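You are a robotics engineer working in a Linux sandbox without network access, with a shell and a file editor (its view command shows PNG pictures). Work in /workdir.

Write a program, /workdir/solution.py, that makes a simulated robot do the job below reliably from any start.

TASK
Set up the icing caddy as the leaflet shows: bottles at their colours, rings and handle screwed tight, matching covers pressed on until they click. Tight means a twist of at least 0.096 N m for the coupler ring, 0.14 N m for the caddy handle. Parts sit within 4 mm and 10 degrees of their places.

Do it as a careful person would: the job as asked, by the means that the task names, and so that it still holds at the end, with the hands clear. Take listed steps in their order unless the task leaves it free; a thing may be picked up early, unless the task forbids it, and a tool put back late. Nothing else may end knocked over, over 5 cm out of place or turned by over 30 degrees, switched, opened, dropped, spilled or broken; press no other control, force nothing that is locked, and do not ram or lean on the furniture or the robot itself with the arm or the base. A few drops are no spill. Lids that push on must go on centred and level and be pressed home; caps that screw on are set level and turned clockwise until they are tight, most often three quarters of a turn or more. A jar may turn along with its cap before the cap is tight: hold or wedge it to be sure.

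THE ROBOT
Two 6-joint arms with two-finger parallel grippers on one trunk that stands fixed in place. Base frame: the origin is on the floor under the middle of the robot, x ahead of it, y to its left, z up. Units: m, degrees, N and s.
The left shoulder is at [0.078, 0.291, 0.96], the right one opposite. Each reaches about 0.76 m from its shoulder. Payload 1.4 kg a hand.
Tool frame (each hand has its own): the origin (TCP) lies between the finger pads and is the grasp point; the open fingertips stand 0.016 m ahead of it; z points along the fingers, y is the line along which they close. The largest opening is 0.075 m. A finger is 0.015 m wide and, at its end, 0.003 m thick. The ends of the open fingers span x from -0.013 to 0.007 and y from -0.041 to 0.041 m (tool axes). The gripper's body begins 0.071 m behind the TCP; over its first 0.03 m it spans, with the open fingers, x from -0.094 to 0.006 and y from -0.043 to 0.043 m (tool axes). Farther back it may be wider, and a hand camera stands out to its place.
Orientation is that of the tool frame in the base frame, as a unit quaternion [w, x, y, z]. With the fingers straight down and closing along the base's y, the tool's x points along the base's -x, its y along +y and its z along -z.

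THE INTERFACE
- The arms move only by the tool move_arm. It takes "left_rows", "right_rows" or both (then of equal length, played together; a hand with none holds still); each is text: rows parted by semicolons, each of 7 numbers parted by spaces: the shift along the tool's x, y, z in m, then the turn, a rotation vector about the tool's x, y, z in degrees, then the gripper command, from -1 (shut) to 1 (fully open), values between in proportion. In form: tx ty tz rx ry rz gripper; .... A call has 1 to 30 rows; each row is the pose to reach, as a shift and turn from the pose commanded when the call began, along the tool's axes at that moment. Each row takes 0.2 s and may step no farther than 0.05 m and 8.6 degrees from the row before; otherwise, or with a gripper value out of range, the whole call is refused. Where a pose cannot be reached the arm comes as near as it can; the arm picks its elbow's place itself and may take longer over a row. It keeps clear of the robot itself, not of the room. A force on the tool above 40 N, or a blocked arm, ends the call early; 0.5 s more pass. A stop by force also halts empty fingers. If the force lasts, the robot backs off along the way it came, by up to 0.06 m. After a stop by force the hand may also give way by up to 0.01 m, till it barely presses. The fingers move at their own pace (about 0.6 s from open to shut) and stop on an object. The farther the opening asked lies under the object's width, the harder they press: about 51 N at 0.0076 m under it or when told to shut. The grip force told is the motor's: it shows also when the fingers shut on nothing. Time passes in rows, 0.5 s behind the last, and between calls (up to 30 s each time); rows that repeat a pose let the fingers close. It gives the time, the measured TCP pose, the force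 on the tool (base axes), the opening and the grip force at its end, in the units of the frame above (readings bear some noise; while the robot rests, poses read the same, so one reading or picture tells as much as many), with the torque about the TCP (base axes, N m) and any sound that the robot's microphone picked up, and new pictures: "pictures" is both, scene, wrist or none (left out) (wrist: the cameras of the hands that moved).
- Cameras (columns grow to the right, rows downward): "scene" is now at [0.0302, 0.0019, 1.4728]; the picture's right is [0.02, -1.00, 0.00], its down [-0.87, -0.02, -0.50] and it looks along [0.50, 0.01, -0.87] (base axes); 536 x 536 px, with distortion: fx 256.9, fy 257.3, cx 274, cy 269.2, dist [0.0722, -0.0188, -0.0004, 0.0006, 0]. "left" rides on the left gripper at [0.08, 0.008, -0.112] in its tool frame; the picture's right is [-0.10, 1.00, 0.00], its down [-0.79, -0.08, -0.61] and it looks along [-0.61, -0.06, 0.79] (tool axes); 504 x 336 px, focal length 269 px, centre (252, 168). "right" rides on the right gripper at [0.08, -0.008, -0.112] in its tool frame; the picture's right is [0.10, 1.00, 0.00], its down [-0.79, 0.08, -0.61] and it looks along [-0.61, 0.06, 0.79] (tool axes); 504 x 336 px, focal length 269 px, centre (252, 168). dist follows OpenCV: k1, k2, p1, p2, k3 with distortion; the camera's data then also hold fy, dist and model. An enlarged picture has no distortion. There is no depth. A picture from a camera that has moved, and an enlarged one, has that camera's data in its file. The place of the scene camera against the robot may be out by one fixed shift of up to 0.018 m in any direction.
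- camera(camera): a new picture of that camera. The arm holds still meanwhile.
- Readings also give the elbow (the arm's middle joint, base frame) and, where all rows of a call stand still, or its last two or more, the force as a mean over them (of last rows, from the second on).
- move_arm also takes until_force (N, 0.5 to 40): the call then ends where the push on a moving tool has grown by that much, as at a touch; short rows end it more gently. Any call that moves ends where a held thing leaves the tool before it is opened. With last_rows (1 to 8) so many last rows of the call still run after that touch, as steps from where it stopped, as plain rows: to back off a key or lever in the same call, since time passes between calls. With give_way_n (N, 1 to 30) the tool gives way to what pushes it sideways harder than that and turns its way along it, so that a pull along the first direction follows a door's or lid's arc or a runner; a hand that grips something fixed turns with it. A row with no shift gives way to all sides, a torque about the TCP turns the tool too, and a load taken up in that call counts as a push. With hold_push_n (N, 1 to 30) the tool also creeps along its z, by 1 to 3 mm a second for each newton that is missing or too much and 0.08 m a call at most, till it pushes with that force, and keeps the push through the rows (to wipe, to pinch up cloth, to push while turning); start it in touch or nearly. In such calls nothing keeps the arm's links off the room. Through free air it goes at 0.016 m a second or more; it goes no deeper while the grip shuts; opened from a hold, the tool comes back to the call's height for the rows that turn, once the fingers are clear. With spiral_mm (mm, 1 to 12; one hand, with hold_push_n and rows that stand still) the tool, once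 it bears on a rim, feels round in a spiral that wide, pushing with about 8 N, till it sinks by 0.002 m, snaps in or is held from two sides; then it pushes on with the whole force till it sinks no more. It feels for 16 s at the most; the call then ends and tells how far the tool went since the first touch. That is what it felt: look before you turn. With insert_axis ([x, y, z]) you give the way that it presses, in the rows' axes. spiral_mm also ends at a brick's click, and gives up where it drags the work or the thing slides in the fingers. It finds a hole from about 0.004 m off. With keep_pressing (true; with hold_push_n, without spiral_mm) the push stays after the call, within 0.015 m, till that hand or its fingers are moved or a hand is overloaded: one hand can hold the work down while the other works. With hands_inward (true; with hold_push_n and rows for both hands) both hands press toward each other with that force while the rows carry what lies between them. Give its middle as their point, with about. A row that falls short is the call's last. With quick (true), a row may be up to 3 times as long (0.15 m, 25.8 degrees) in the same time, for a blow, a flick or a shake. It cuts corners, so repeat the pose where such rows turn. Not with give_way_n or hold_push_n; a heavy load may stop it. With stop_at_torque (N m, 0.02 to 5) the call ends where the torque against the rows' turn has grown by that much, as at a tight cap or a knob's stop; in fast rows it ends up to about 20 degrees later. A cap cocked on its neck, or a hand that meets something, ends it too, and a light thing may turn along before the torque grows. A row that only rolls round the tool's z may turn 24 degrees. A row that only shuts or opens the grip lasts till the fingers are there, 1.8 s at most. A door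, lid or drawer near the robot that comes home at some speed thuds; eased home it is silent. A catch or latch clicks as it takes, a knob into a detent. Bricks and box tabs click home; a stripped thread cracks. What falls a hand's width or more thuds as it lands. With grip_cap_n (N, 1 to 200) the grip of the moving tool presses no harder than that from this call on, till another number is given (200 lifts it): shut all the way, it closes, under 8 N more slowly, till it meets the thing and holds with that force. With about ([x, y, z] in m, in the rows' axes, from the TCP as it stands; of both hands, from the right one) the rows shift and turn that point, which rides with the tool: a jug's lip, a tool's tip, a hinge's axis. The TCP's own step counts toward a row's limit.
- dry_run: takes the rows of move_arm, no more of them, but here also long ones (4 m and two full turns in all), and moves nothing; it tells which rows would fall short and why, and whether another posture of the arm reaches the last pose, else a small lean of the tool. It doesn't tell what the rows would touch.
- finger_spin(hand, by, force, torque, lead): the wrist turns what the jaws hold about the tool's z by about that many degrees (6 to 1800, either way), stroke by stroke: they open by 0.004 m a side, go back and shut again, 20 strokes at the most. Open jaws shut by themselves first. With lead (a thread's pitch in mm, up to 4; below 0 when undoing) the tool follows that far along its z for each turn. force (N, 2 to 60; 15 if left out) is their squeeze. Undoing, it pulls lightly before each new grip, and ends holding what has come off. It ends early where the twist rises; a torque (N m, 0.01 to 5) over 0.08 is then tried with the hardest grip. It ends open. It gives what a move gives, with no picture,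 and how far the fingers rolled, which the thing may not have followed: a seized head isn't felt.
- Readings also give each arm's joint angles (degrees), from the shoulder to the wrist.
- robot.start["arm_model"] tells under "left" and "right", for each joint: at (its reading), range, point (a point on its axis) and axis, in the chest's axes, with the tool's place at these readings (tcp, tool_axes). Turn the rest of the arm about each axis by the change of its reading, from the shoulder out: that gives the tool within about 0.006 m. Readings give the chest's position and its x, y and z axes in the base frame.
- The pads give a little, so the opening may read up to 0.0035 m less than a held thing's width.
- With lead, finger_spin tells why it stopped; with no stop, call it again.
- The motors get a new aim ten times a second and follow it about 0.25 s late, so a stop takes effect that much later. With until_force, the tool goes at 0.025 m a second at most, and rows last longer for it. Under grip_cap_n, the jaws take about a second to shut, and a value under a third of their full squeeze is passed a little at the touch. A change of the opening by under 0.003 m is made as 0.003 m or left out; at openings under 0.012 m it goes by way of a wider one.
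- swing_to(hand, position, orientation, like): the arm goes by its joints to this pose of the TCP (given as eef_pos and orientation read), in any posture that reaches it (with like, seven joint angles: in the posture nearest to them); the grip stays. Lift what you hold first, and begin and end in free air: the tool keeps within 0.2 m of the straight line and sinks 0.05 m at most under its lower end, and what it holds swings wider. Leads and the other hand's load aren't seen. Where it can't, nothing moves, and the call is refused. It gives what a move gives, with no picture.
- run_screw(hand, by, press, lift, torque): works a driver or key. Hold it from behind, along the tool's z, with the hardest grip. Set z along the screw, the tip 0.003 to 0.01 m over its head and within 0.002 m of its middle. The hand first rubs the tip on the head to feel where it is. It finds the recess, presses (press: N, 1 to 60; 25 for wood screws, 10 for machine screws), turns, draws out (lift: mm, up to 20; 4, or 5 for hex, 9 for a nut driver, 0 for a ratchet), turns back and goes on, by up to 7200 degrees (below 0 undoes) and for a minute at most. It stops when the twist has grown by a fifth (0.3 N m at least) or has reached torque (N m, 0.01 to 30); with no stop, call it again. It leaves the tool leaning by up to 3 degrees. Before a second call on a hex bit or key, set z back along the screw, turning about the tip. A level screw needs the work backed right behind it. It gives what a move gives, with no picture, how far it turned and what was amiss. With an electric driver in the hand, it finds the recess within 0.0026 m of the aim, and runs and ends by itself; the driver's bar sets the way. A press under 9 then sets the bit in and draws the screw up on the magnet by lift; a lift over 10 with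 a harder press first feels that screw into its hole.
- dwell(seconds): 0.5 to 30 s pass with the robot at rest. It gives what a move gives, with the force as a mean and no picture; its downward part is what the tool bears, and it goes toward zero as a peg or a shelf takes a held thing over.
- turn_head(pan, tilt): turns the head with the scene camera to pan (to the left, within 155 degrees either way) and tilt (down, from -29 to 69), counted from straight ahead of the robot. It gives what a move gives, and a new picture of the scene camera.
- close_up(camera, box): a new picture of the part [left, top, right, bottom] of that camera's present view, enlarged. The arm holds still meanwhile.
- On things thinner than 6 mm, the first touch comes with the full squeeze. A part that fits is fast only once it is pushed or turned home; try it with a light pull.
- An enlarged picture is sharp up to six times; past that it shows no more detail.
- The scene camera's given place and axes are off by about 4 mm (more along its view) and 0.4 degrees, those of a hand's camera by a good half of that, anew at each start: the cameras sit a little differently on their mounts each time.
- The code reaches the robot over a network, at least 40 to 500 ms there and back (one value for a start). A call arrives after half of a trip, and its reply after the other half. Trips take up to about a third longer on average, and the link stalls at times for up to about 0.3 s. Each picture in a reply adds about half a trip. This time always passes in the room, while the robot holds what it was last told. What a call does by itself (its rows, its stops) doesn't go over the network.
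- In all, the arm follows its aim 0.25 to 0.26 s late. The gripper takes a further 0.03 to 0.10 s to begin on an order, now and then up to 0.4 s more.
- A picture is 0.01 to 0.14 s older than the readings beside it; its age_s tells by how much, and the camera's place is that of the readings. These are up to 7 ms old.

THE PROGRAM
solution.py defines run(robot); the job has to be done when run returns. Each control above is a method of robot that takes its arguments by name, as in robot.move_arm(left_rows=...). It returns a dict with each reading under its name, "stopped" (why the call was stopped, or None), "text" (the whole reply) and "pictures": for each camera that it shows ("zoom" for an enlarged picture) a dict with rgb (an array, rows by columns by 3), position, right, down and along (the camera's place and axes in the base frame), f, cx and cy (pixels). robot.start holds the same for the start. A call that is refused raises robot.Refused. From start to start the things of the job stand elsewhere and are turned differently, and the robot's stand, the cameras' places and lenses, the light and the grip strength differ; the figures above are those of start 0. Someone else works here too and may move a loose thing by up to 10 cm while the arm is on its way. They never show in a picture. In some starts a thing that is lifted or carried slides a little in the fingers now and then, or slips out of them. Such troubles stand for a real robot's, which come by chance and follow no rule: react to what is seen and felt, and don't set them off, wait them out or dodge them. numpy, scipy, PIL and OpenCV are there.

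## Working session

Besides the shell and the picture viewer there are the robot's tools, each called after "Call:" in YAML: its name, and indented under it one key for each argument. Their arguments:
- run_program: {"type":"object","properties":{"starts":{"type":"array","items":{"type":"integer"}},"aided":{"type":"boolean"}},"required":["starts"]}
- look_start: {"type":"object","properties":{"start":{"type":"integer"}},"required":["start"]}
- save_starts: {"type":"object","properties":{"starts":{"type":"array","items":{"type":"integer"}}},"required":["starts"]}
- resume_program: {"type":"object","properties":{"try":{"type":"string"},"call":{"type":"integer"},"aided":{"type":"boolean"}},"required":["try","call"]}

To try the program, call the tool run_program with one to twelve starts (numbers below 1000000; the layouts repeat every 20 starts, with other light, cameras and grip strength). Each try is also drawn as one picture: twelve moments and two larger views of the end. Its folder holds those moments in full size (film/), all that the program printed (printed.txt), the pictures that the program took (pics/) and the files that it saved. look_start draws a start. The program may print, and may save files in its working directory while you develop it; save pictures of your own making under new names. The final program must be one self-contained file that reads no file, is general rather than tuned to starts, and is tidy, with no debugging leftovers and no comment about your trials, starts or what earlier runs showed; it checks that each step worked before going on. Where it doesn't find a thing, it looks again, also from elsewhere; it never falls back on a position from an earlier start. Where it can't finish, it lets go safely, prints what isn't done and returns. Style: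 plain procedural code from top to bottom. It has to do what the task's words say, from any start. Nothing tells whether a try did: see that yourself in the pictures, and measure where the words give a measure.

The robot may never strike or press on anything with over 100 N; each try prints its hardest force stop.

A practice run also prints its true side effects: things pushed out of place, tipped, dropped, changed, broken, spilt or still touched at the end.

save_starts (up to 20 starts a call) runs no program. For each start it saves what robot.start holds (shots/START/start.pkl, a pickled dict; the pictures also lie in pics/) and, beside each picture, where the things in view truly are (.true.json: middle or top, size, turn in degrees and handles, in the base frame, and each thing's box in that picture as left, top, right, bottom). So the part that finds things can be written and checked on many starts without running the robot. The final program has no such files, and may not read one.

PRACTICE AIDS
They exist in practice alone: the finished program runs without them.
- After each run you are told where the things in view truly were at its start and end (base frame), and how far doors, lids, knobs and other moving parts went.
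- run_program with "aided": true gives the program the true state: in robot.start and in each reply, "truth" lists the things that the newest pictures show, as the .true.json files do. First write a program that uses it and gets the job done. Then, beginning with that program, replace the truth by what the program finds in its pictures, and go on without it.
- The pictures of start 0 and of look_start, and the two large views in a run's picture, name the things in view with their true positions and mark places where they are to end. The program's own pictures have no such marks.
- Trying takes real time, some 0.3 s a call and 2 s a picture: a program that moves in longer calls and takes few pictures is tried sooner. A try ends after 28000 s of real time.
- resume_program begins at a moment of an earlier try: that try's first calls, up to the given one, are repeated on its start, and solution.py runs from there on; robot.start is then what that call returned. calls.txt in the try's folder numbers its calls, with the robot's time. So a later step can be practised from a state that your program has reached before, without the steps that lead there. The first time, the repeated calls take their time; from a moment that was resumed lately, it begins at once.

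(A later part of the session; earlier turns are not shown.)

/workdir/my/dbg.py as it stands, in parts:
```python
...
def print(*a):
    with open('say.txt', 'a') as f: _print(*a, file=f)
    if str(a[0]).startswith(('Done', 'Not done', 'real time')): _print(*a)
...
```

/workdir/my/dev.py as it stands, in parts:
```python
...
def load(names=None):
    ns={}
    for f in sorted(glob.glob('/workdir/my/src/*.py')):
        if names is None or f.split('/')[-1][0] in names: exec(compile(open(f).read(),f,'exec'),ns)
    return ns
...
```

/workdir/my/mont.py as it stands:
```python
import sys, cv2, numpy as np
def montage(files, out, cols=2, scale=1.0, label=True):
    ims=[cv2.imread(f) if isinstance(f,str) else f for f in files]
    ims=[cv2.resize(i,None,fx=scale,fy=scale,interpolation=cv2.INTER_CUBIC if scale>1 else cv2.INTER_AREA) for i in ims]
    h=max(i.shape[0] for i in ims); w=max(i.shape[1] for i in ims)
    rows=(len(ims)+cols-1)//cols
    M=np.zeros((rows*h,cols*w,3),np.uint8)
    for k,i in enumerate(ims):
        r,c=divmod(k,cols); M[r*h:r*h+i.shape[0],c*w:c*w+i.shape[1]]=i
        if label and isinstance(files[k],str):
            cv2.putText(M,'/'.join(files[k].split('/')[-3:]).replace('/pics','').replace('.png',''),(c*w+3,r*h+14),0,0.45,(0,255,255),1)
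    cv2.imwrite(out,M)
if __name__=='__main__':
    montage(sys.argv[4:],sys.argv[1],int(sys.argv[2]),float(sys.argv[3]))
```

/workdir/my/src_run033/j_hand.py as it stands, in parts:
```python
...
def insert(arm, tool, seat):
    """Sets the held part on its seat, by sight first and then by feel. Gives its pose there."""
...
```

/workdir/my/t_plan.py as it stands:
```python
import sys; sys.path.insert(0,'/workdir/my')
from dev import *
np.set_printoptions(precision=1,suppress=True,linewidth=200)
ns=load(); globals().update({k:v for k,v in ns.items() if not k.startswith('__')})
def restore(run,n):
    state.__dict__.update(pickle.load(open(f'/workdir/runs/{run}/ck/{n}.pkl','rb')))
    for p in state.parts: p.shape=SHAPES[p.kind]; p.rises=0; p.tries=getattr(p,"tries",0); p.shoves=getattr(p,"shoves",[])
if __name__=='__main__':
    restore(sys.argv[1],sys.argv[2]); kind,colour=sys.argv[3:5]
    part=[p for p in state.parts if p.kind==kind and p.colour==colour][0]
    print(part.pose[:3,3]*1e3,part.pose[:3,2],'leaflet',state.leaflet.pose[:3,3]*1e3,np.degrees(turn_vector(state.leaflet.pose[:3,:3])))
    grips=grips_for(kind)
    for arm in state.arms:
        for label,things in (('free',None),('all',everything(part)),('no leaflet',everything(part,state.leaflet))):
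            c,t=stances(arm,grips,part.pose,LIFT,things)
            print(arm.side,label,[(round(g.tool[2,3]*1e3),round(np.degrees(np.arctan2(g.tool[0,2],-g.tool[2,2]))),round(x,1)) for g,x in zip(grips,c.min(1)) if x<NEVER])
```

View /workdir/tmp/m.png

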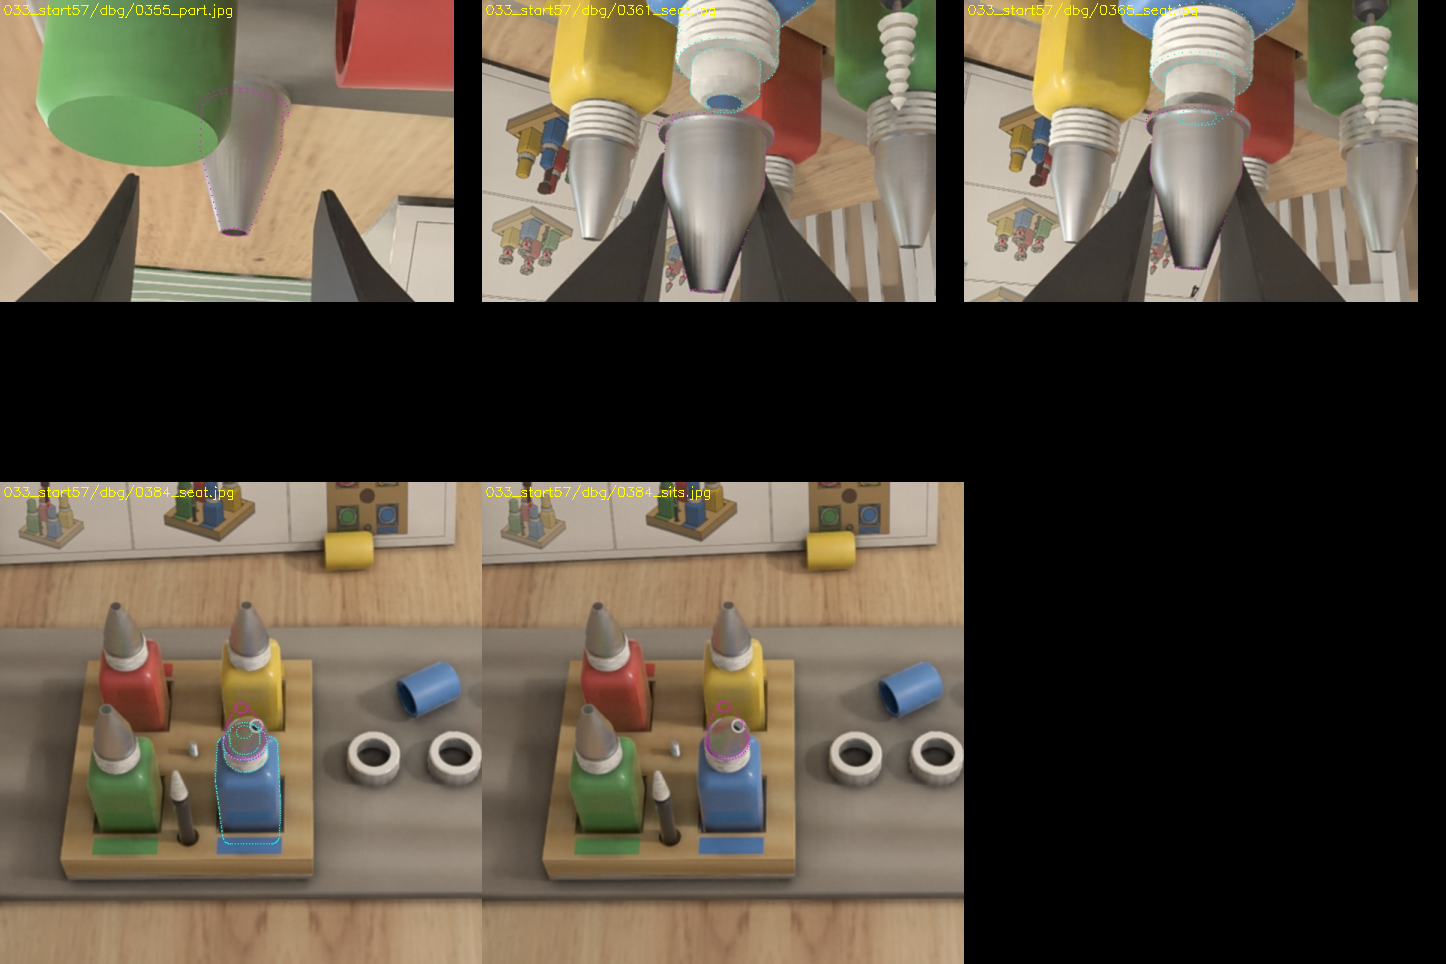

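```bash
cd /workdir && grep -n -E "red cover|SHOVE" runs/033_start55/say.txt | head -24 | cut -c1-220; n=$(grep -n SHOVE runs/033_start55/say.txt | head -1 | cut -d: -f1); sed -n "$((n-3)),$((n+14))p" runs/033_start55/say.txt | cut -c1-220; grep -n -A8 SHOVE runs/032_start35/say.txt | cut -c1-220 | head -50; cat runs/033_start57/printed.txt | tail -5
```

```text
6:[15] search red cover 0.72 (array([ 0.76, -0.26,  0.77]), np.float64(88.0))
754:Setback: no grip reaches the red cover yet.
757:Setback: no grip reaches the red cover yet.
760:Setback: no grip reaches the red cover yet.
763:Setback: no grip reaches the red cover yet.
766:Setback: no grip reaches the red cover yet.
866:[1190] SHOVE red cover [(np.float64(18.0), 'right', [-83.0, 0.0], 803), (np.float64(19.1), 'right', [-72.0, -42.0], 803), (np.float64(21.9), 'right', [-58.0, 0.0], 803), (np.float64(22.6), 'right', [-50.0, -29.0], 80
867:[1194]   part red cover 0.64 86 [ 8.17 -3.22 -3.77] [-0.76  0.13 -2.46]
871:[1203] check red cover 0.0 0.71
872:[1210] search red cover 0.18 False
873:[1213] around red cover 0
874:[1217] around red cover 0
875:[1220] around red cover 0
876:[1223] around red cover 0.13
877:[1228] around red cover 0.13
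878:[1231] around red cover 0.13
879:[1234] around red cover 0.13
880:[1237] around red cover 0.16
881:[1240] around red cover 0.16
882:[1243] around red cover 0.16
883:[1247] around red cover 0.16
884:[1250] around red cover 0.16
885:Setback: the red cover was not found.
888:[1260] search red cover 0.19 False
[1185]    TRUTH [] believed [417. -68. 905.]
=== CHECKPOINT 1185 cover red t 2413
[1188]   caddy 0.61 309 [-0.04 -0.   -0.  ] -0.0
[1190] SHOVE red cover [(np.float64(18.0), 'right', [-83.0, 0.0], 803), (np.float64(19.1), 'right', [-72.0, -42.0], 803), (np.float64(21.9), 'right', [-58.0, 0.0], 803), (np.float64(22.6), 'right', [-50.0, -29.0], 803)]
[1194]   part red cover 0.64 86 [ 8.17 -3.22 -3.77] [-0.76  0.13 -2.46]
[1196]   reach 1 [-0.76  0.46 -0.26] 0.34
=== CHECKPOINT 1199 cover red t 2456
[1202]   caddy 0.61 309 [ 0.01  0.09 -0.  ] -0.01
[1203] check red cover 0.0 0.71
[1210] search red cover 0.18 False
[1213] around red cover 0
[1217] around red cover 0
[1220] around red cover 0
[1223] around red cover 0.13
[1228] around red cover 0.13
[1231] around red cover 0.13
[1234] around red cover 0.13
[1237] around red cover 0.16
3:[6] SHOVE red cover [(np.float64(19.5), 'right', [-83.0, 0.0], 796), (np.float64(22.5), 'right', [-72.0, -42.0], 796), (np.float64(23.4), 'right', [-58.0, 0.0], 796), (np.float64(24.7), 'right', [-42.0, -72.0], 797)]
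4-[10]   part red cover 0.6 77 [-2.68 -3.42 -2.59] [-0.83  0.08 -3.41]
5-[13]   reach 2 [ 0.06 -0.24 -0.66] 0.25
6-=== CHECKPOINT 1310 cover red t 2744
7-[19]   caddy 0.75 299 [ 0.07  0.02 -0.  ] 0.0
8-[20] check red cover 0.01 0.6
9-[27] search red cover 0.69 (array([ 0.76, -0.25,  0.77]), np.float64(89.0))
10:[27] SHOVE red cover [(np.float64(19.2), 'right', [-83.0, 0.0], 796), (np.float64(20.4), 'right', [-72.0, -42.0], 796), (np.float64(23.1), 'right', [-58.0, 0.0], 796), (np.float64(23.9), 'right', [-50.0, -29.0], 796)]
11-[31]   part red cover 0.71 101 [-2.14 -2.29 -5.07] [ 0.2  -0.05  0.04]
12-[34]   reach 2 [-0.22  0.34  0.36] 0.19
13-=== CHECKPOINT 1331 cover red t 2792
14-[40]   caddy 0.75 299 [-0.06  0.01 -0.  ] 0.0
15-[41] check red cover 0.16 0.73
16-[48] search red cover 0.68 (array([ 0.71, -0.24,  0.77]), np.float64(89.0))
17:[48] SHOVE red cover [(np.float64(12.0), 'right', [-81.0, 46.0], 779), (np.float64(12.6), 'right', [-59.0, 34.0], 779), (np.float64(12.8), 'right', [-68.0, 0.0], 779), (np.float64(14.7), 'right', [22.0, -37.0], 779)]
18-[52]   part red cover 0.74 90 [-1.41 -3.19 -4.79] [-0.04  0.   -0.5 ]
19-[54]   reach 1 [-0.35  0.25 -0.62] 0.36
20-=== CHECKPOINT 1351 cover red t 2843
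21-[60]   caddy 0.75 299 [-0.   -0.01 -0.  ] -0.0
22-[62] PLAN red cover right -90 9.9 2 [ 10.  58.  68.  15. 106.  29.] [ -9.  32. 113.  39.  90.  -9.]
23-[66]   part red cover 0.57 64 [-2.72 -3.15 -3.19] [-2.01  0.92 -0.56]
24-Setback: the red cover lies the other way round.
25-=== CHECKPOINT 1360 cover red t 2860
Not done: tip at blue, ring at red, ring at yellow, ring at green, ring at blue, cover at red, cover at yellow, cover at green, cover at blue, handle
real time 5195 robot 4042 calls 1405 sim 3871.3
```

```bash
cd /workdir && ls runs/033_start55/pics | grep -E "png" | sed -n '1,2000p' | tail -n +1 | awk -F_ '{print $1}' | tr '\n' ' ' | cut -c1-200; python3 - <<'E'
import pickle,sys,cv2,numpy as np
sys.path.insert(0,'my')
L=pickle.load(open('runs/033_start55/log.pkl','rb'))
ims=[]
for i in range(1186,1211):
    n,k,r=L[i]
    s=''
    if 'right_eef_pos' in r: s=f"{np.round(np.array(r['right_eef_pos'])*1e3)} F {r['right_contact_force']} w {r['right_gripper_width']}"
    print(i,n,{a:(b if not isinstance(b,str) else len(b.split(';'))) for a,b in k.items()},s)
    if i in (1189,1194,1203,1207,1208,1209,1210):
        for v in r.get('pictures',{}).values():
            cv2.imwrite(f'tmp/c{i}.png',cv2.imdecode(v['rgb'],1)[...,::-1])
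E
```

```text
000 000 000 006 007 008 009 010 012 013 014 015 016 017 020 023 026 029 032 035 037 042 045 047 050 052 058 060 063 065 068 070 073 078 080 083 085 088 091 092 093 094 095 096 097 098 099 100 101 1020
1186 move_arm {'right_rows': 17} [ 424. -281. 1080.] F [3.3, -0.9, 1.6] w 0.0508
1187 move_arm {'right_rows': 12} [ 331. -405. 1202.] F [1.6, -0.4, 1.7] w 0.0508
1188 close_up {'camera': 1, 'box': [236, 236, 326, 325]} 
1189 close_up {'camera': 1, 'box': [295, 194, 399, 299]} 
1190 close_up {'camera': 1, 'box': [137, 247, 265, 375]} 
1191 move_arm {'right_rows': 1, 'grip_cap_n': 35} [ 331. -405. 1203.] F [-0.5, -0.8, -0.3] w 0.0096
1192 move_arm {'right_rows': 17} [ 694. -339.  960.] F [-5.6, 0.1, -1.0] w 0.0096
1193 move_arm {'right_rows': 19} [ 742. -272.  819.] F [-0.1, 0.0, -0.9] w 0.0096
1194 close_up {'camera': 1, 'box': [96, 15, 328, 170]} 
1195 move_arm {'right_rows': 23} [ 792. -277.  795.] F [4.1, -0.5, -1.3] w 0.0095
1196 move_arm {'right_rows': 14} [ 790. -275.  798.] F [-0.8, 0.0, 0.5] w 0.0096
1197 move_arm {'right_rows': 17} [ 746. -273.  788.] F [-2.2, -0.4, 0.6] w 0.0096
1198 move_arm {'right_rows': 11} [ 706. -275.  787.] F [1.0, 0.4, -0.5] w 0.0096
1199 move_arm {'right_rows': 21} [ 666. -273.  807.] F [-1.0, -0.1, -0.1] w 0.0096
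1200 move_arm {'right_rows': 17} [ 484. -405. 1129.] F [-1.7, 0.9, -3.0] w 0.0096
1201 move_arm {'right_rows': 7} [ 330. -405. 1202.] F [-0.1, 1.1, -2.0] w 0.0096
1202 close_up {'camera': 1, 'box': [236, 236, 326, 325]} 
1203 close_up {'camera': 1, 'box': [295, 194, 399, 299]} 
1204 close_up {'camera': 1, 'box': [137, 247, 265, 375]} 
1205 close_up {'camera': 1, 'box': [297, 246, 427, 377]} 
1206 close_up {'camera': 1, 'box': [221, 251, 342, 372]} 
1207 close_up {'camera': 1, 'box': [137, 247, 265, 375]} 
1208 close_up {'camera': 1, 'box': [295, 194, 399, 299]} 
1209 close_up {'camera': 1, 'box': [231, 197, 330, 296]} 
1210 close_up {'camera': 1, 'box': [162, 195, 265, 297]} 
```

```bash
cd /workdir && python3 my/mont.py tmp/m.png 3 0.7 tmp/c1189.png runs/033_start55/dbg/1194_part.jpg tmp/c1203.png; python3 - <<'E'
import cv2
m=cv2.imread('/workdir/tmp/m.png'); print(m.shape)
E
```

```text
(375, 1587, 3)
```

View /workdir/tmp/m.png

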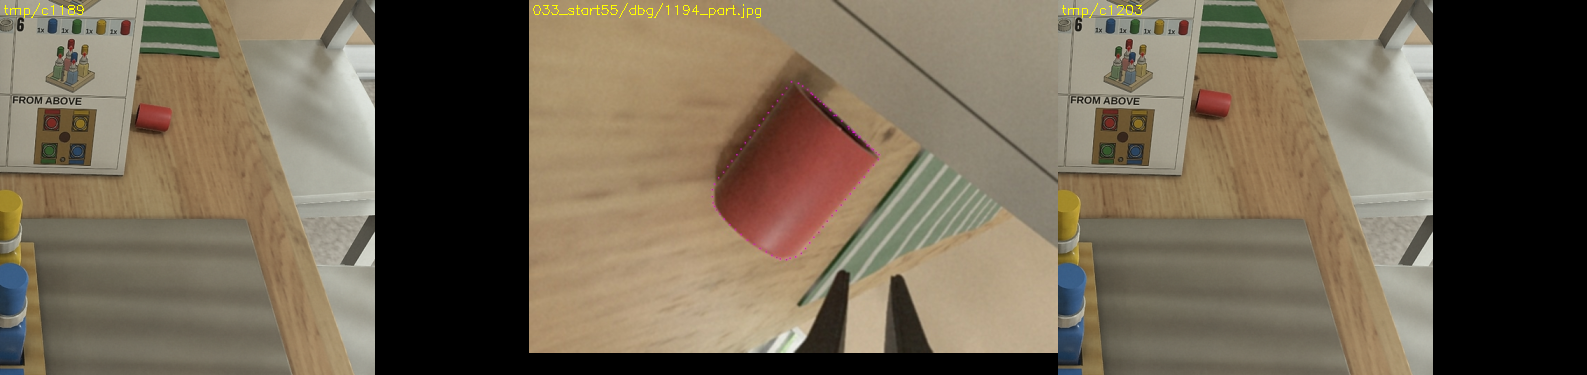

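```bash
cd /workdir && ls shots | tr '\n' ' '; python3 - <<'E'
import json,glob
for f in sorted(glob.glob('/workdir/shots/17/**/*.true.json',recursive=True)):
    d=json.load(open(f)); d=d if isinstance(d,list) else d.get('things',d)
    print(f)
    for t in d:
        if 'tip' in t['name'] or 'tray' in t['name']: print('  ',t['name'],t.get('centre'),t.get('tilt'),t.get('size'))
E
grep -h -E "part tip|width .* 23.6" runs/033_*/say.txt | cut -c1-90 | paste - - | awk '{$1="";print}' | head -60
```

```text
0 1 10 11 12 13 14 15 16 17 18 19 2 3 4 5 6 7 8 9 /workdir/shots/17/pics/000_left.true.json
   icing tip [0.35, 0.148, 0.773] 0 [0.027, 0.027, 0.038]
   icing tip [0.333, -0.149, 0.773] 0 [0.027, 0.027, 0.038]
   icing tip [0.556, -0.04, 0.785] 0 [0.027, 0.027, 0.038]
   icing tip [0.618, -0.209, 0.785] 0 [0.027, 0.027, 0.038]
   red tip cover [0.544, -0.178, 0.781] 89 [0.031, 0.031, 0.04]
   yellow tip cover [0.699, -0.037, 0.769] 90 [0.031, 0.031, 0.04]
   green tip cover [0.555, -0.23, 0.786] 0 [0.031, 0.031, 0.04]
   blue tip cover [0.543, -0.094, 0.781] 89 [0.031, 0.031, 0.04]
/workdir/shots/17/pics/000_right.true.json
   icing tip [0.35, 0.148, 0.773] 0 [0.027, 0.027, 0.038]
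   icing tip [0.333, -0.149, 0.773] 0 [0.027, 0.027, 0.038]
   icing tip [0.556, -0.04, 0.785] 0 [0.027, 0.027, 0.038]
   icing tip [0.618, -0.209, 0.785] 0 [0.027, 0.027, 0.038]
   red tip cover [0.544, -0.178, 0.781] 89 [0.031, 0.031, 0.04]
   yellow tip cover [0.699, -0.037, 0.769] 90 [0.031, 0.031, 0.04]
   green tip cover [0.555, -0.23, 0.786] 0 [0.031, 0.031, 0.04]
   blue tip cover [0.543, -0.094, 0.781] 89 [0.031, 0.031, 0.04]
/workdir/shots/17/pics/000_scene.true.json
   icing tip [0.35, 0.148, 0.773] 0 [0.027, 0.027, 0.038]
   icing tip [0.333, -0.149, 0.773] 0 [0.027, 0.027, 0.038]
   icing tip [0.556, -0.04, 0.785] 0 [0.027, 0.027, 0.038]
   icing tip [0.618, -0.209, 0.785] 0 [0.027, 0.027, 0.038]
   red tip cover [0.544, -0.178, 0.781] 89 [0.031, 0.031, 0.04]
   yellow tip cover [0.699, -0.037, 0.769] 90 [0.031, 0.031, 0.04]
   green tip cover [0.555, -0.23, 0.786] 0 [0.031, 0.031, 0.04]
   blue tip cover [0.543, -0.094, 0.781] 89 [0.031, 0.031, 0.04]
 part tip 0.74 75 [ 1.08 -4.92 4.89] [ 0.02 -0. -0. ] [366] width 22.8 23.6
 part tip 0.77 90 [ 0.84 -5.16 3.3 ] [-0.02 0.19 -0. ] [404] width 23.1 23.6
 part tip 0.68 91 [ 0.77 -2.19 2.01] [-0.01 0.04 -0. ] [438] width 22.8 23.6
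 part tip 0.29 42 [-1.22 4.07 -6.47] [-1.11 -0.8 1.61] [489] part tip 0.69 45 [ 0.19 -0.66 -2.18] [-0.11 -0. 0. ]
 width 22.8 23.6 [265] part tip 0.68 94 [ 0.35 -5.3 2.07] [-0.07 0.14 -0. ]
 width 22.6 23.6 [294] part tip 0.64 107 [ 0.04 -0.07 -1.87] [0.32 0.07 0. ]
 width 22.9 23.6 [322] part tip 0.65 109 [-0.19 -1.05 -1.9 ] [-0.18 -0.01 0. ]
 width 22.9 23.6 [351] part tip 0.6 65 [-1.16 -0.82 -3. ] [-0.15 -2.04 0.59]
 width 25.9 23.6 [376] part tip 0.64 69 [-2.44 -0.62 0.6 ] [-2.58 1.49 -0.3 ]
 width 22.9 23.6 [217] part tip 0.74 89 [ 0.62 -6.51 1.78] [-0.09 0.22 -0. ]
 width 22.5 23.6 [246] part tip 0.74 102 [ 2.39 -3.64 -1.66] [-0.09 0.01 -0. ]
 width 23.0 23.6 [274] part tip 0.64 99 [ 1.16 -1.18 -0.2 ] [0.13 0.03 0. ]
 width 22.8 23.6 [303] part tip 0.53 83 [ 1.52 -0.76 -2.72] [-0.25 -1.64 -0.54]
 width 25.8 23.6 [327] part tip 0.77 101 [-0.26 -3.4 -0.37] [1.28 0.83 0. ]
 width 22.8 23.6 [237] part tip 0.7 107 [-1.54 0.28 -0.54] [ 0.01 -0.05 -0. ]
 width 22.7 23.6 [258] part tip 0.81 103 [ 0.38 -3.58 0.36] [-0.07 0.06 -0. ]
 width 22.7 23.6 [285] part tip 0.61 99 [-0.77 -0.1 -0.97] [ 0.07 0.13 -0. ]
 width 22.7 23.6 [311] part tip 0.73 101 [-0.76 -0.97 1.47] [-0.09 0.22 -0.01]
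 width 22.7 23.6 [339] part tip 0.61 96 [-0.69 -0.77 -2.17] [ 0.16 0.05 -0. ]
 width 22.7 23.6 [402] part tip 0.72 80 [ 0.72 -4.91 4.01] [ 0.02 0.2 -0. ]
 width 16.6 23.6 [421] part tip 0.74 99 [ 1.4 -0.02 1.65] [-0.14 0.14 0. ]
 width 23.0 23.6 [451] part tip 0.74 79 [ 2.44 -2.8 2.31] [0.01 0.13 0. ]
 width 23.0 23.6 [479] part tip 0.62 103 [ 2.35 -0.78 -2.11] [ 0.15 -0.03 0. ]
 width 22.7 23.6 [509] part tip 0.76 106 [ 0.68 -1.68 0.1 ] [-0.09 0.08 -0. ]
 width 22.7 23.6 [297] part tip 0.76 86 [-2.7 -1.04 -2.46] [-0.09 0.35 -0.01]
 width 23.0 23.6 [333] part tip 0.26 105 [-9.84 -0.24 -5.85] [-0. -0.05 0. ]
 part tip 0.71 82 [ 0.11 0.37 -2.33] [-0.07 -0.01 -0. ] [353] width 23.0 23.6
 part tip 0.62 83 [-4.33 1.49 -1.17] [ 0.37 1.67 -0.8 ] [385] width 23.0 23.6
 part tip 0.67 66 [-2.35 -1.28 1.2 ] [-2.48 1.93 -1.23] [417] width 22.8 23.6
 part tip 0.75 89 [ 0. -6.03 1.29] [-0.06 0.14 -0. ] [454] width 22.8 23.6
 part tip 0.77 97 [ 2.03 -4.33 1.56] [-0.05 0.11 -0. ] [240] width 22.4 23.6
 part tip 0.62 99 [ 1.55 0.25 -1.12] [ 0.13 -0.06 0. ] [271] width 22.8 23.6
 part tip 0.66 101 [ 2.53 0.33 -1.88] [ 0. -0.01 -0. ] [297] width 22.8 23.6
 part tip 0.6 68 [-2.28 0.75 1.47] [ 0.12 1.18 -0.1 ] [327] width 25.7 23.6
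 part tip 0.62 67 [-1.89 -0.77 -0.77] [2.06 1.37 0.44] [352] width 23.1 23.6
 part tip 0.29 95 [-6.18 2.52 -8.67] [ 0.03 -0.07 0. ] [256] part tip 0.69 92 [-2.62 -0.39 2.24] [ 0. 0.01 -0. ]
 width 22.9 23.6 [287] part tip 0.67 97 [ 1.72 -1.04 -1.86] [0.17 0. 0. ]
 width 22.9 23.6 [314] part tip 0.63 91 [ 4.92 0.02 -1.6 ] [ 0.12 0.05 -0. ]
 width 22.8 23.6 [343] part tip 0.64 107 [-2.44 4.72 0.24] [ 0.24 0.16 -0. ]
 width 22.9 23.6 [250] part tip 0.76 101 [ 1.92 -3.66 -0.42] [-0.16 0.17 0. ]
 width 22.8 23.6 [284] part tip 0.69 87 [-1.98 2.23 2.43] [ 0.03 0.06 -0. ]
 width 22.8 23.6 [319] part tip 0.63 92 [-0.2 0.18 -1.91] [0.02 0.02 0. ]
 width 22.8 23.6 [355] part tip 0.71 42 [1.6 3.79 4.51] [ 0.02 0.06 -0. ]
 width 20.5 23.6 [426] part tip 0.18 70 [ 2.19 -2.12 0.66] [-0.13 -0.07 0.37]
 part tip 0.27 97 [-2.21 7.23 2.16] [-0.03 0. 0. ] [539] part tip 0.26 108 [-0.15 0.11 -0.52] [-0.02 0.19 0.19]
 part tip 0.19 147 [0.62 2.09 0.48] [-0.62 0.89 0.51] [807] part tip 0.22 96 [-0.46 0.59 -0.44] [-0.2 0.17 0.78]
 part tip 0.18 143 [-1.07 -0.6 0.09] [ 0.16 -0.06 -0.56] [974] part tip 0.24 116 [-1.23 0.21 -1.11] [-0.42 -0.73 0.12]
 part tip 0.2 140 [-2.64 -5.68 1.45] [ 2.25 -0.06 1.78] [1350] part tip 0.37 65 [-4.21 4.06 -1.16] [-0.8 -3.85 2.21]
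 part tip 0.72 75 [ 0.22 -3.68 2.94] [-0.07 0.07 -0. ] [267] width 22.6 23.6
 part tip 0.67 107 [ 1.01 1.41 -1.21] [ 0.2 -0.03 0. ] [300] width 22.9 23.6
 part tip 0.61 97 [ 2.08 -1.29 -1.64] [ 0.02 -0.06 0. ] [374] width 22.6 23.6
 part tip 0.55 121 [ 0.88 -0.78 -1.94] [0.02 1.55 0.36] [409] width 25.5 23.6
 part tip 0.64 68 [-3.44 -2.33 -0.29] [ 1.31 -1.32 -3.19] [441] width 22.9 23.6
 part tip 0.68 77 [ 0.27 -3.87 4.01] [0. 0.06 0. ] [233] width 22.9 23.6
 part tip 0.76 100 [ 2.26 -2.35 -1.37] [-0.15 0.07 -0. ] [260] width 22.7 23.6
 part tip 0.61 91 [ 2.53 1.51 -2.81] [ 0.07 -0.03 -0. ] [290] width 22.6 23.6
 part tip 0.62 74 [-2.54 0.51 1.3 ] [ 0.11 1.84 -0.3 ] [319] width 26.0 23.6
 part tip 0.62 72 [-1.7 -2.51 -1.11] [-3.85 0.48 -1.31] [342] width 22.7 23.6
```

```bash
cd /workdir && cat my/dev.py my/ed.py my/t_find.py; cp -r my/src my/src_ctx10
```

```text
import sys,glob,pickle,json,time
sys.path.insert(0,'/workdir/my')
from mont import montage
def load(names=None):
    ns={}
    for f in sorted(glob.glob('/workdir/my/src/*.py')):
        if names is None or f.split('/')[-1][0] in names: exec(compile(open(f).read(),f,'exec'),ns)
    return ns
import numpy as np, cv2
np.set_printoptions(precision=4,suppress=True,linewidth=180)
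def camT(c):
    R=np.column_stack([c['right'],c['down'],c['along']]); u,_,v=np.linalg.svd(R); M=np.eye(4); M[:3,:3]=u@v; M[:3,3]=c['position']; return M
def canvas(pic,k=1,gamma=1): return cv2.resize((np.clip(pic.rgb,0,1)**gamma*255).astype(np.uint8)[...,::-1],None,fx=k,fy=k,interpolation=cv2.INTER_CUBIC)
def dots(im,uv,k=1,col=(255,0,255)):
    for u,v in uv*k:
        if 1<=u<im.shape[1]-1 and 1<=v<im.shape[0]-1: im[int(v-.5):int(v-.5)+2,int(u-.5):int(u-.5)+2]=col
    return im
def crop(im,uv,size):
    c=((uv.min(0)+uv.max(0))/2).astype(int); h=int(max(np.ptp(uv,axis=0).max()*.6,10))
    p=cv2.copyMakeBorder(im,h,h,h,h,cv2.BORDER_CONSTANT); return cv2.resize(p[c[1]:c[1]+2*h,c[0]:c[0]+2*h],(size,size),interpolation=cv2.INTER_AREA)
def readpic(path):
    d=json.load(open(path.replace('.png','.json'))); d={k:(np.array(v) if isinstance(v,list) else v) for k,v in d.items()}
    d['rgb']=cv2.imread(path)[...,::-1].copy(); return d
def getlog(run):
    L=pickle.load(open(f'/workdir/runs/{run}/log.pkl','rb'))
    for n,k,r in L:
        for v in r.get('pictures',{}).values(): v['rgb']=cv2.imdecode(v['rgb'],1)
    return L
class Replay:
    class Refused(Exception): pass
    def __init__(s,L): s.L=L; s.start=L[0][2]; s.log=[L[0]]; s.last=s.start; s.waited=0; s.truth=None
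    def __getattr__(s,name):
        def call(**k):
            i=len(s.log)
            if i>=len(s.L): raise SystemExit('log ends')
            if s.L[i][0]!=name: raise SystemExit(f'call {i}: log has {s.L[i][0]}, program asks {name}')
            s.log.append(s.L[i]); r=s.L[i][2]
            if 'refused' in r: raise s.Refused(r['refused'])
            if 't' in r: s.last=r
            if r.get('truth') is not None: s.truth=r['truth']
            return r
        return call
RUNS=['011_start18']+[f'012_start{s}' for s in (0,1,2,3,6,8,10,11,12,14,15,16)]
def truths(L):
    seen={}
    for n,k,r in L:
        for t in r.get('truth') or []: seen[(t['name'],tuple(t['centre']))]=t
    return list(seen.values())
def setup(ns,run):
    """state as after find_caddy, plus the survey pictures"""
    L=getlog(run); st=ns['state']; st.__dict__.clear()
    st.arms=[]; st.parts=[]; st.fixtures=[]; st.heard=0; st.white={}
    i=[n for n,k,r in L].index('turn_head'); st.robot=Replay([L[0]]+L[i:]); ns['find_caddy']()
    pics=[ns['make_picture'](r['pictures']['zoom'],st.head_error@ns['camera_pose'](r['pictures']['zoom']),'scene',[]) for n,k,r in L[i+1:i+10]]
    return L,pics
def to_world(ns,L):
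    ts=truths(L); cy=min(t['centre'][1] for t in ts if 'ring' in t['name'] and abs(t['centre'][0]-.485)<.002)+.31
    return ns['state'].caddy.pose@np.linalg.inv(ns['pose']((0.475,cy,0.796)))
def moves(ns,L):
    """per move_arm call: index, side, motors before, aims of all rows, motors after, reply, kwargs"""
    g=dict(ns); g['read_tool']=lambda r,s: g['forward'](g['SIDES'][s],g['read_motors'](r,s)); aim={s:g['read_tool'](L[0][2],s) for s in g['SIDES']}; q={s:g['solve'](g['SIDES'][s],aim[s])[0] for s in aim}; out=[]
    for i,(n,k,r) in enumerate(L):
        if 'refused' in r: continue
        if n=='move_arm':
            s='left' if 'left_rows' in k else 'right'; rows=np.array([x.split() for x in k[s+'_rows'].split(';')],float)
            T=aim[s]@g['pose'](rows[:,:3],g['turn'](rows[:,3:6]*np.pi/180)); a=g['solve'](g['SIDES'][s],T)[0]; a0=g['solve'](g['SIDES'][s],aim[s])[0]
            now=g['read_tool'](r,s); q1=g['solve'](g['SIDES'][s],now)[0]
            stop=bool(r['stopped']) or any('out of reach' in x for x in r)
            out.append(dict(i=i,side=s,q0=q[s],a0=a0,aims=a,q1=q1,r=r,k=k,stop=stop,grip=rows[-1,6])); aim[s]=now if stop else T[-1]; q[s]=q1
        if n=='swing_to':
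            s=k['hand']; w,x,y,z=k['orientation']; aim[s]=g['pose'](k['position'],g['Rotation'].from_quat([x,y,z,w]).as_matrix()); q[s]=g['solve'](g['SIDES'][s],g['read_tool'](r,s))[0]
    return out
class Plot:
    def __init__(s,xl,yl,title='',w=270,h=230,gx=None,gy=None):
        s.im=np.full((h,w,3),255,np.uint8); s.xl,s.yl=xl,yl
        for v in np.arange(np.ceil(xl[0]/gx)*gx,xl[1],gx) if gx else []: cv2.line(s.im,s.px(v,yl[0]),s.px(v,yl[1]),(120,)*3 if abs(v)<1e-9 else (220,)*3)
        for v in np.arange(np.ceil(yl[0]/gy)*gy,yl[1],gy) if gy else []: cv2.line(s.im,s.px(xl[0],v),s.px(xl[1],v),(120,)*3 if abs(v)<1e-9 else (220,)*3)
        cv2.putText(s.im,title,(3,12),0,.4,(0,0,0)); cv2.rectangle(s.im,(0,0),(w-1,h-1),(0,0,0))
    def px(s,x,y): return int((x-s.xl[0])/(s.xl[1]-s.xl[0])*s.im.shape[1]),int((s.yl[1]-y)/(s.yl[1]-s.yl[0])*s.im.shape[0])
    def dot(s,x,y,c=(255,0,0),r=2): cv2.circle(s.im,s.px(x,y),r,c,-1)
def sub(f,old,new,count=1):
    p='/workdir/my/src/'+f.removesuffix('.py')+'.py'; s=open(p).read(); assert s.count(old)>=1,(f,old[:60]); assert count!=1 or s.count(old)==1,('many',f,old[:60])
    open(p,'w').write(s.replace(old,new))
def func(f,name,new):
    "replaces a top-level def"
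    import re
    p='/workdir/my/src/'+f.removesuffix('.py')+'.py'; s=open(p).read(); m=re.search(rf'^def {name}\(.*?(?=\n\n\n|\n*\Z)',s,re.S|re.M); assert m,name
    open(p,'w').write(s[:m.start()]+new.strip('\n')+s[m.end():])
import sys; sys.path.insert(0,'/workdir/my')
from t_plan import *
import os
def first_survey(run):
    p=f'/workdir/tmp/survey_{run}.pkl'
    if not os.path.exists(p):
        L=pickle.load(open(f'/workdir/runs/{run}/log.pkl','rb'))
        i=[n for n,k,r in L].index('turn_head'); j=next(j for j in range(i,len(L)) if L[j][0]=='move_arm')
        pickle.dump([L[0]]+L[i:j],open(p,'wb'))
    L=pickle.load(open(p,'rb'))
    for n,k,r in L:
        for v in r.get('pictures',{}).values(): v['rgb']=cv2.imdecode(v['rgb'],1)
    return L
def ready(run):
    L=first_survey(run); n=min(int(f[:-4]) for f in os.listdir(f'/workdir/runs/{run}/ck')); restore(run,n)
    pics=[make_picture(r['pictures']['zoom'],state.head_error@camera_pose(r['pictures']['zoom']),'scene',[]) for n,k,r in L[-6:]]
    return L,pics
if __name__=='__main__':
  for run in sys.argv[2:]:
    L,pics=ready(run); T=truths(L); W=to_world(ns,L); kinds=sys.argv[1].split(',')
    for p in state.parts:
        if p.kind in kinds: p.pose=None
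    out=[]; state.parts+=[thing('tip',SHAPES['tip'],None)]*('tip' in kinds)
    for p in state.parts:
        if p.kind not in kinds: continue
        f=search(p,pics)
        if f.mark==0: out.append('none'); continue
        mid=apply(inverse(W),apply(f.pose,p.shape.middle)); t=min((t for t in T if t['name'].endswith(p.kind)),key=lambda t:norm(mid-t['centre']),default=dict(centre=mid,tilt=np.degrees(tilt_of(f.pose))))
        d=norm(mid-t['centre'])*1e3; bad=d>12 or abs(t['tilt']-np.degrees(tilt_of(f.pose)))>25
        out.append(f"{f.mark:.2f}/{np.degrees(tilt_of(f.pose)):.0f}"+(f" BAD({d:.0f}mm,{t['tilt']}, at {mid[:2]*1e3})" if bad else ''))
        if f.mark>FOUND: p.pose=f.pose
    print(run,*out,flush=True)
```

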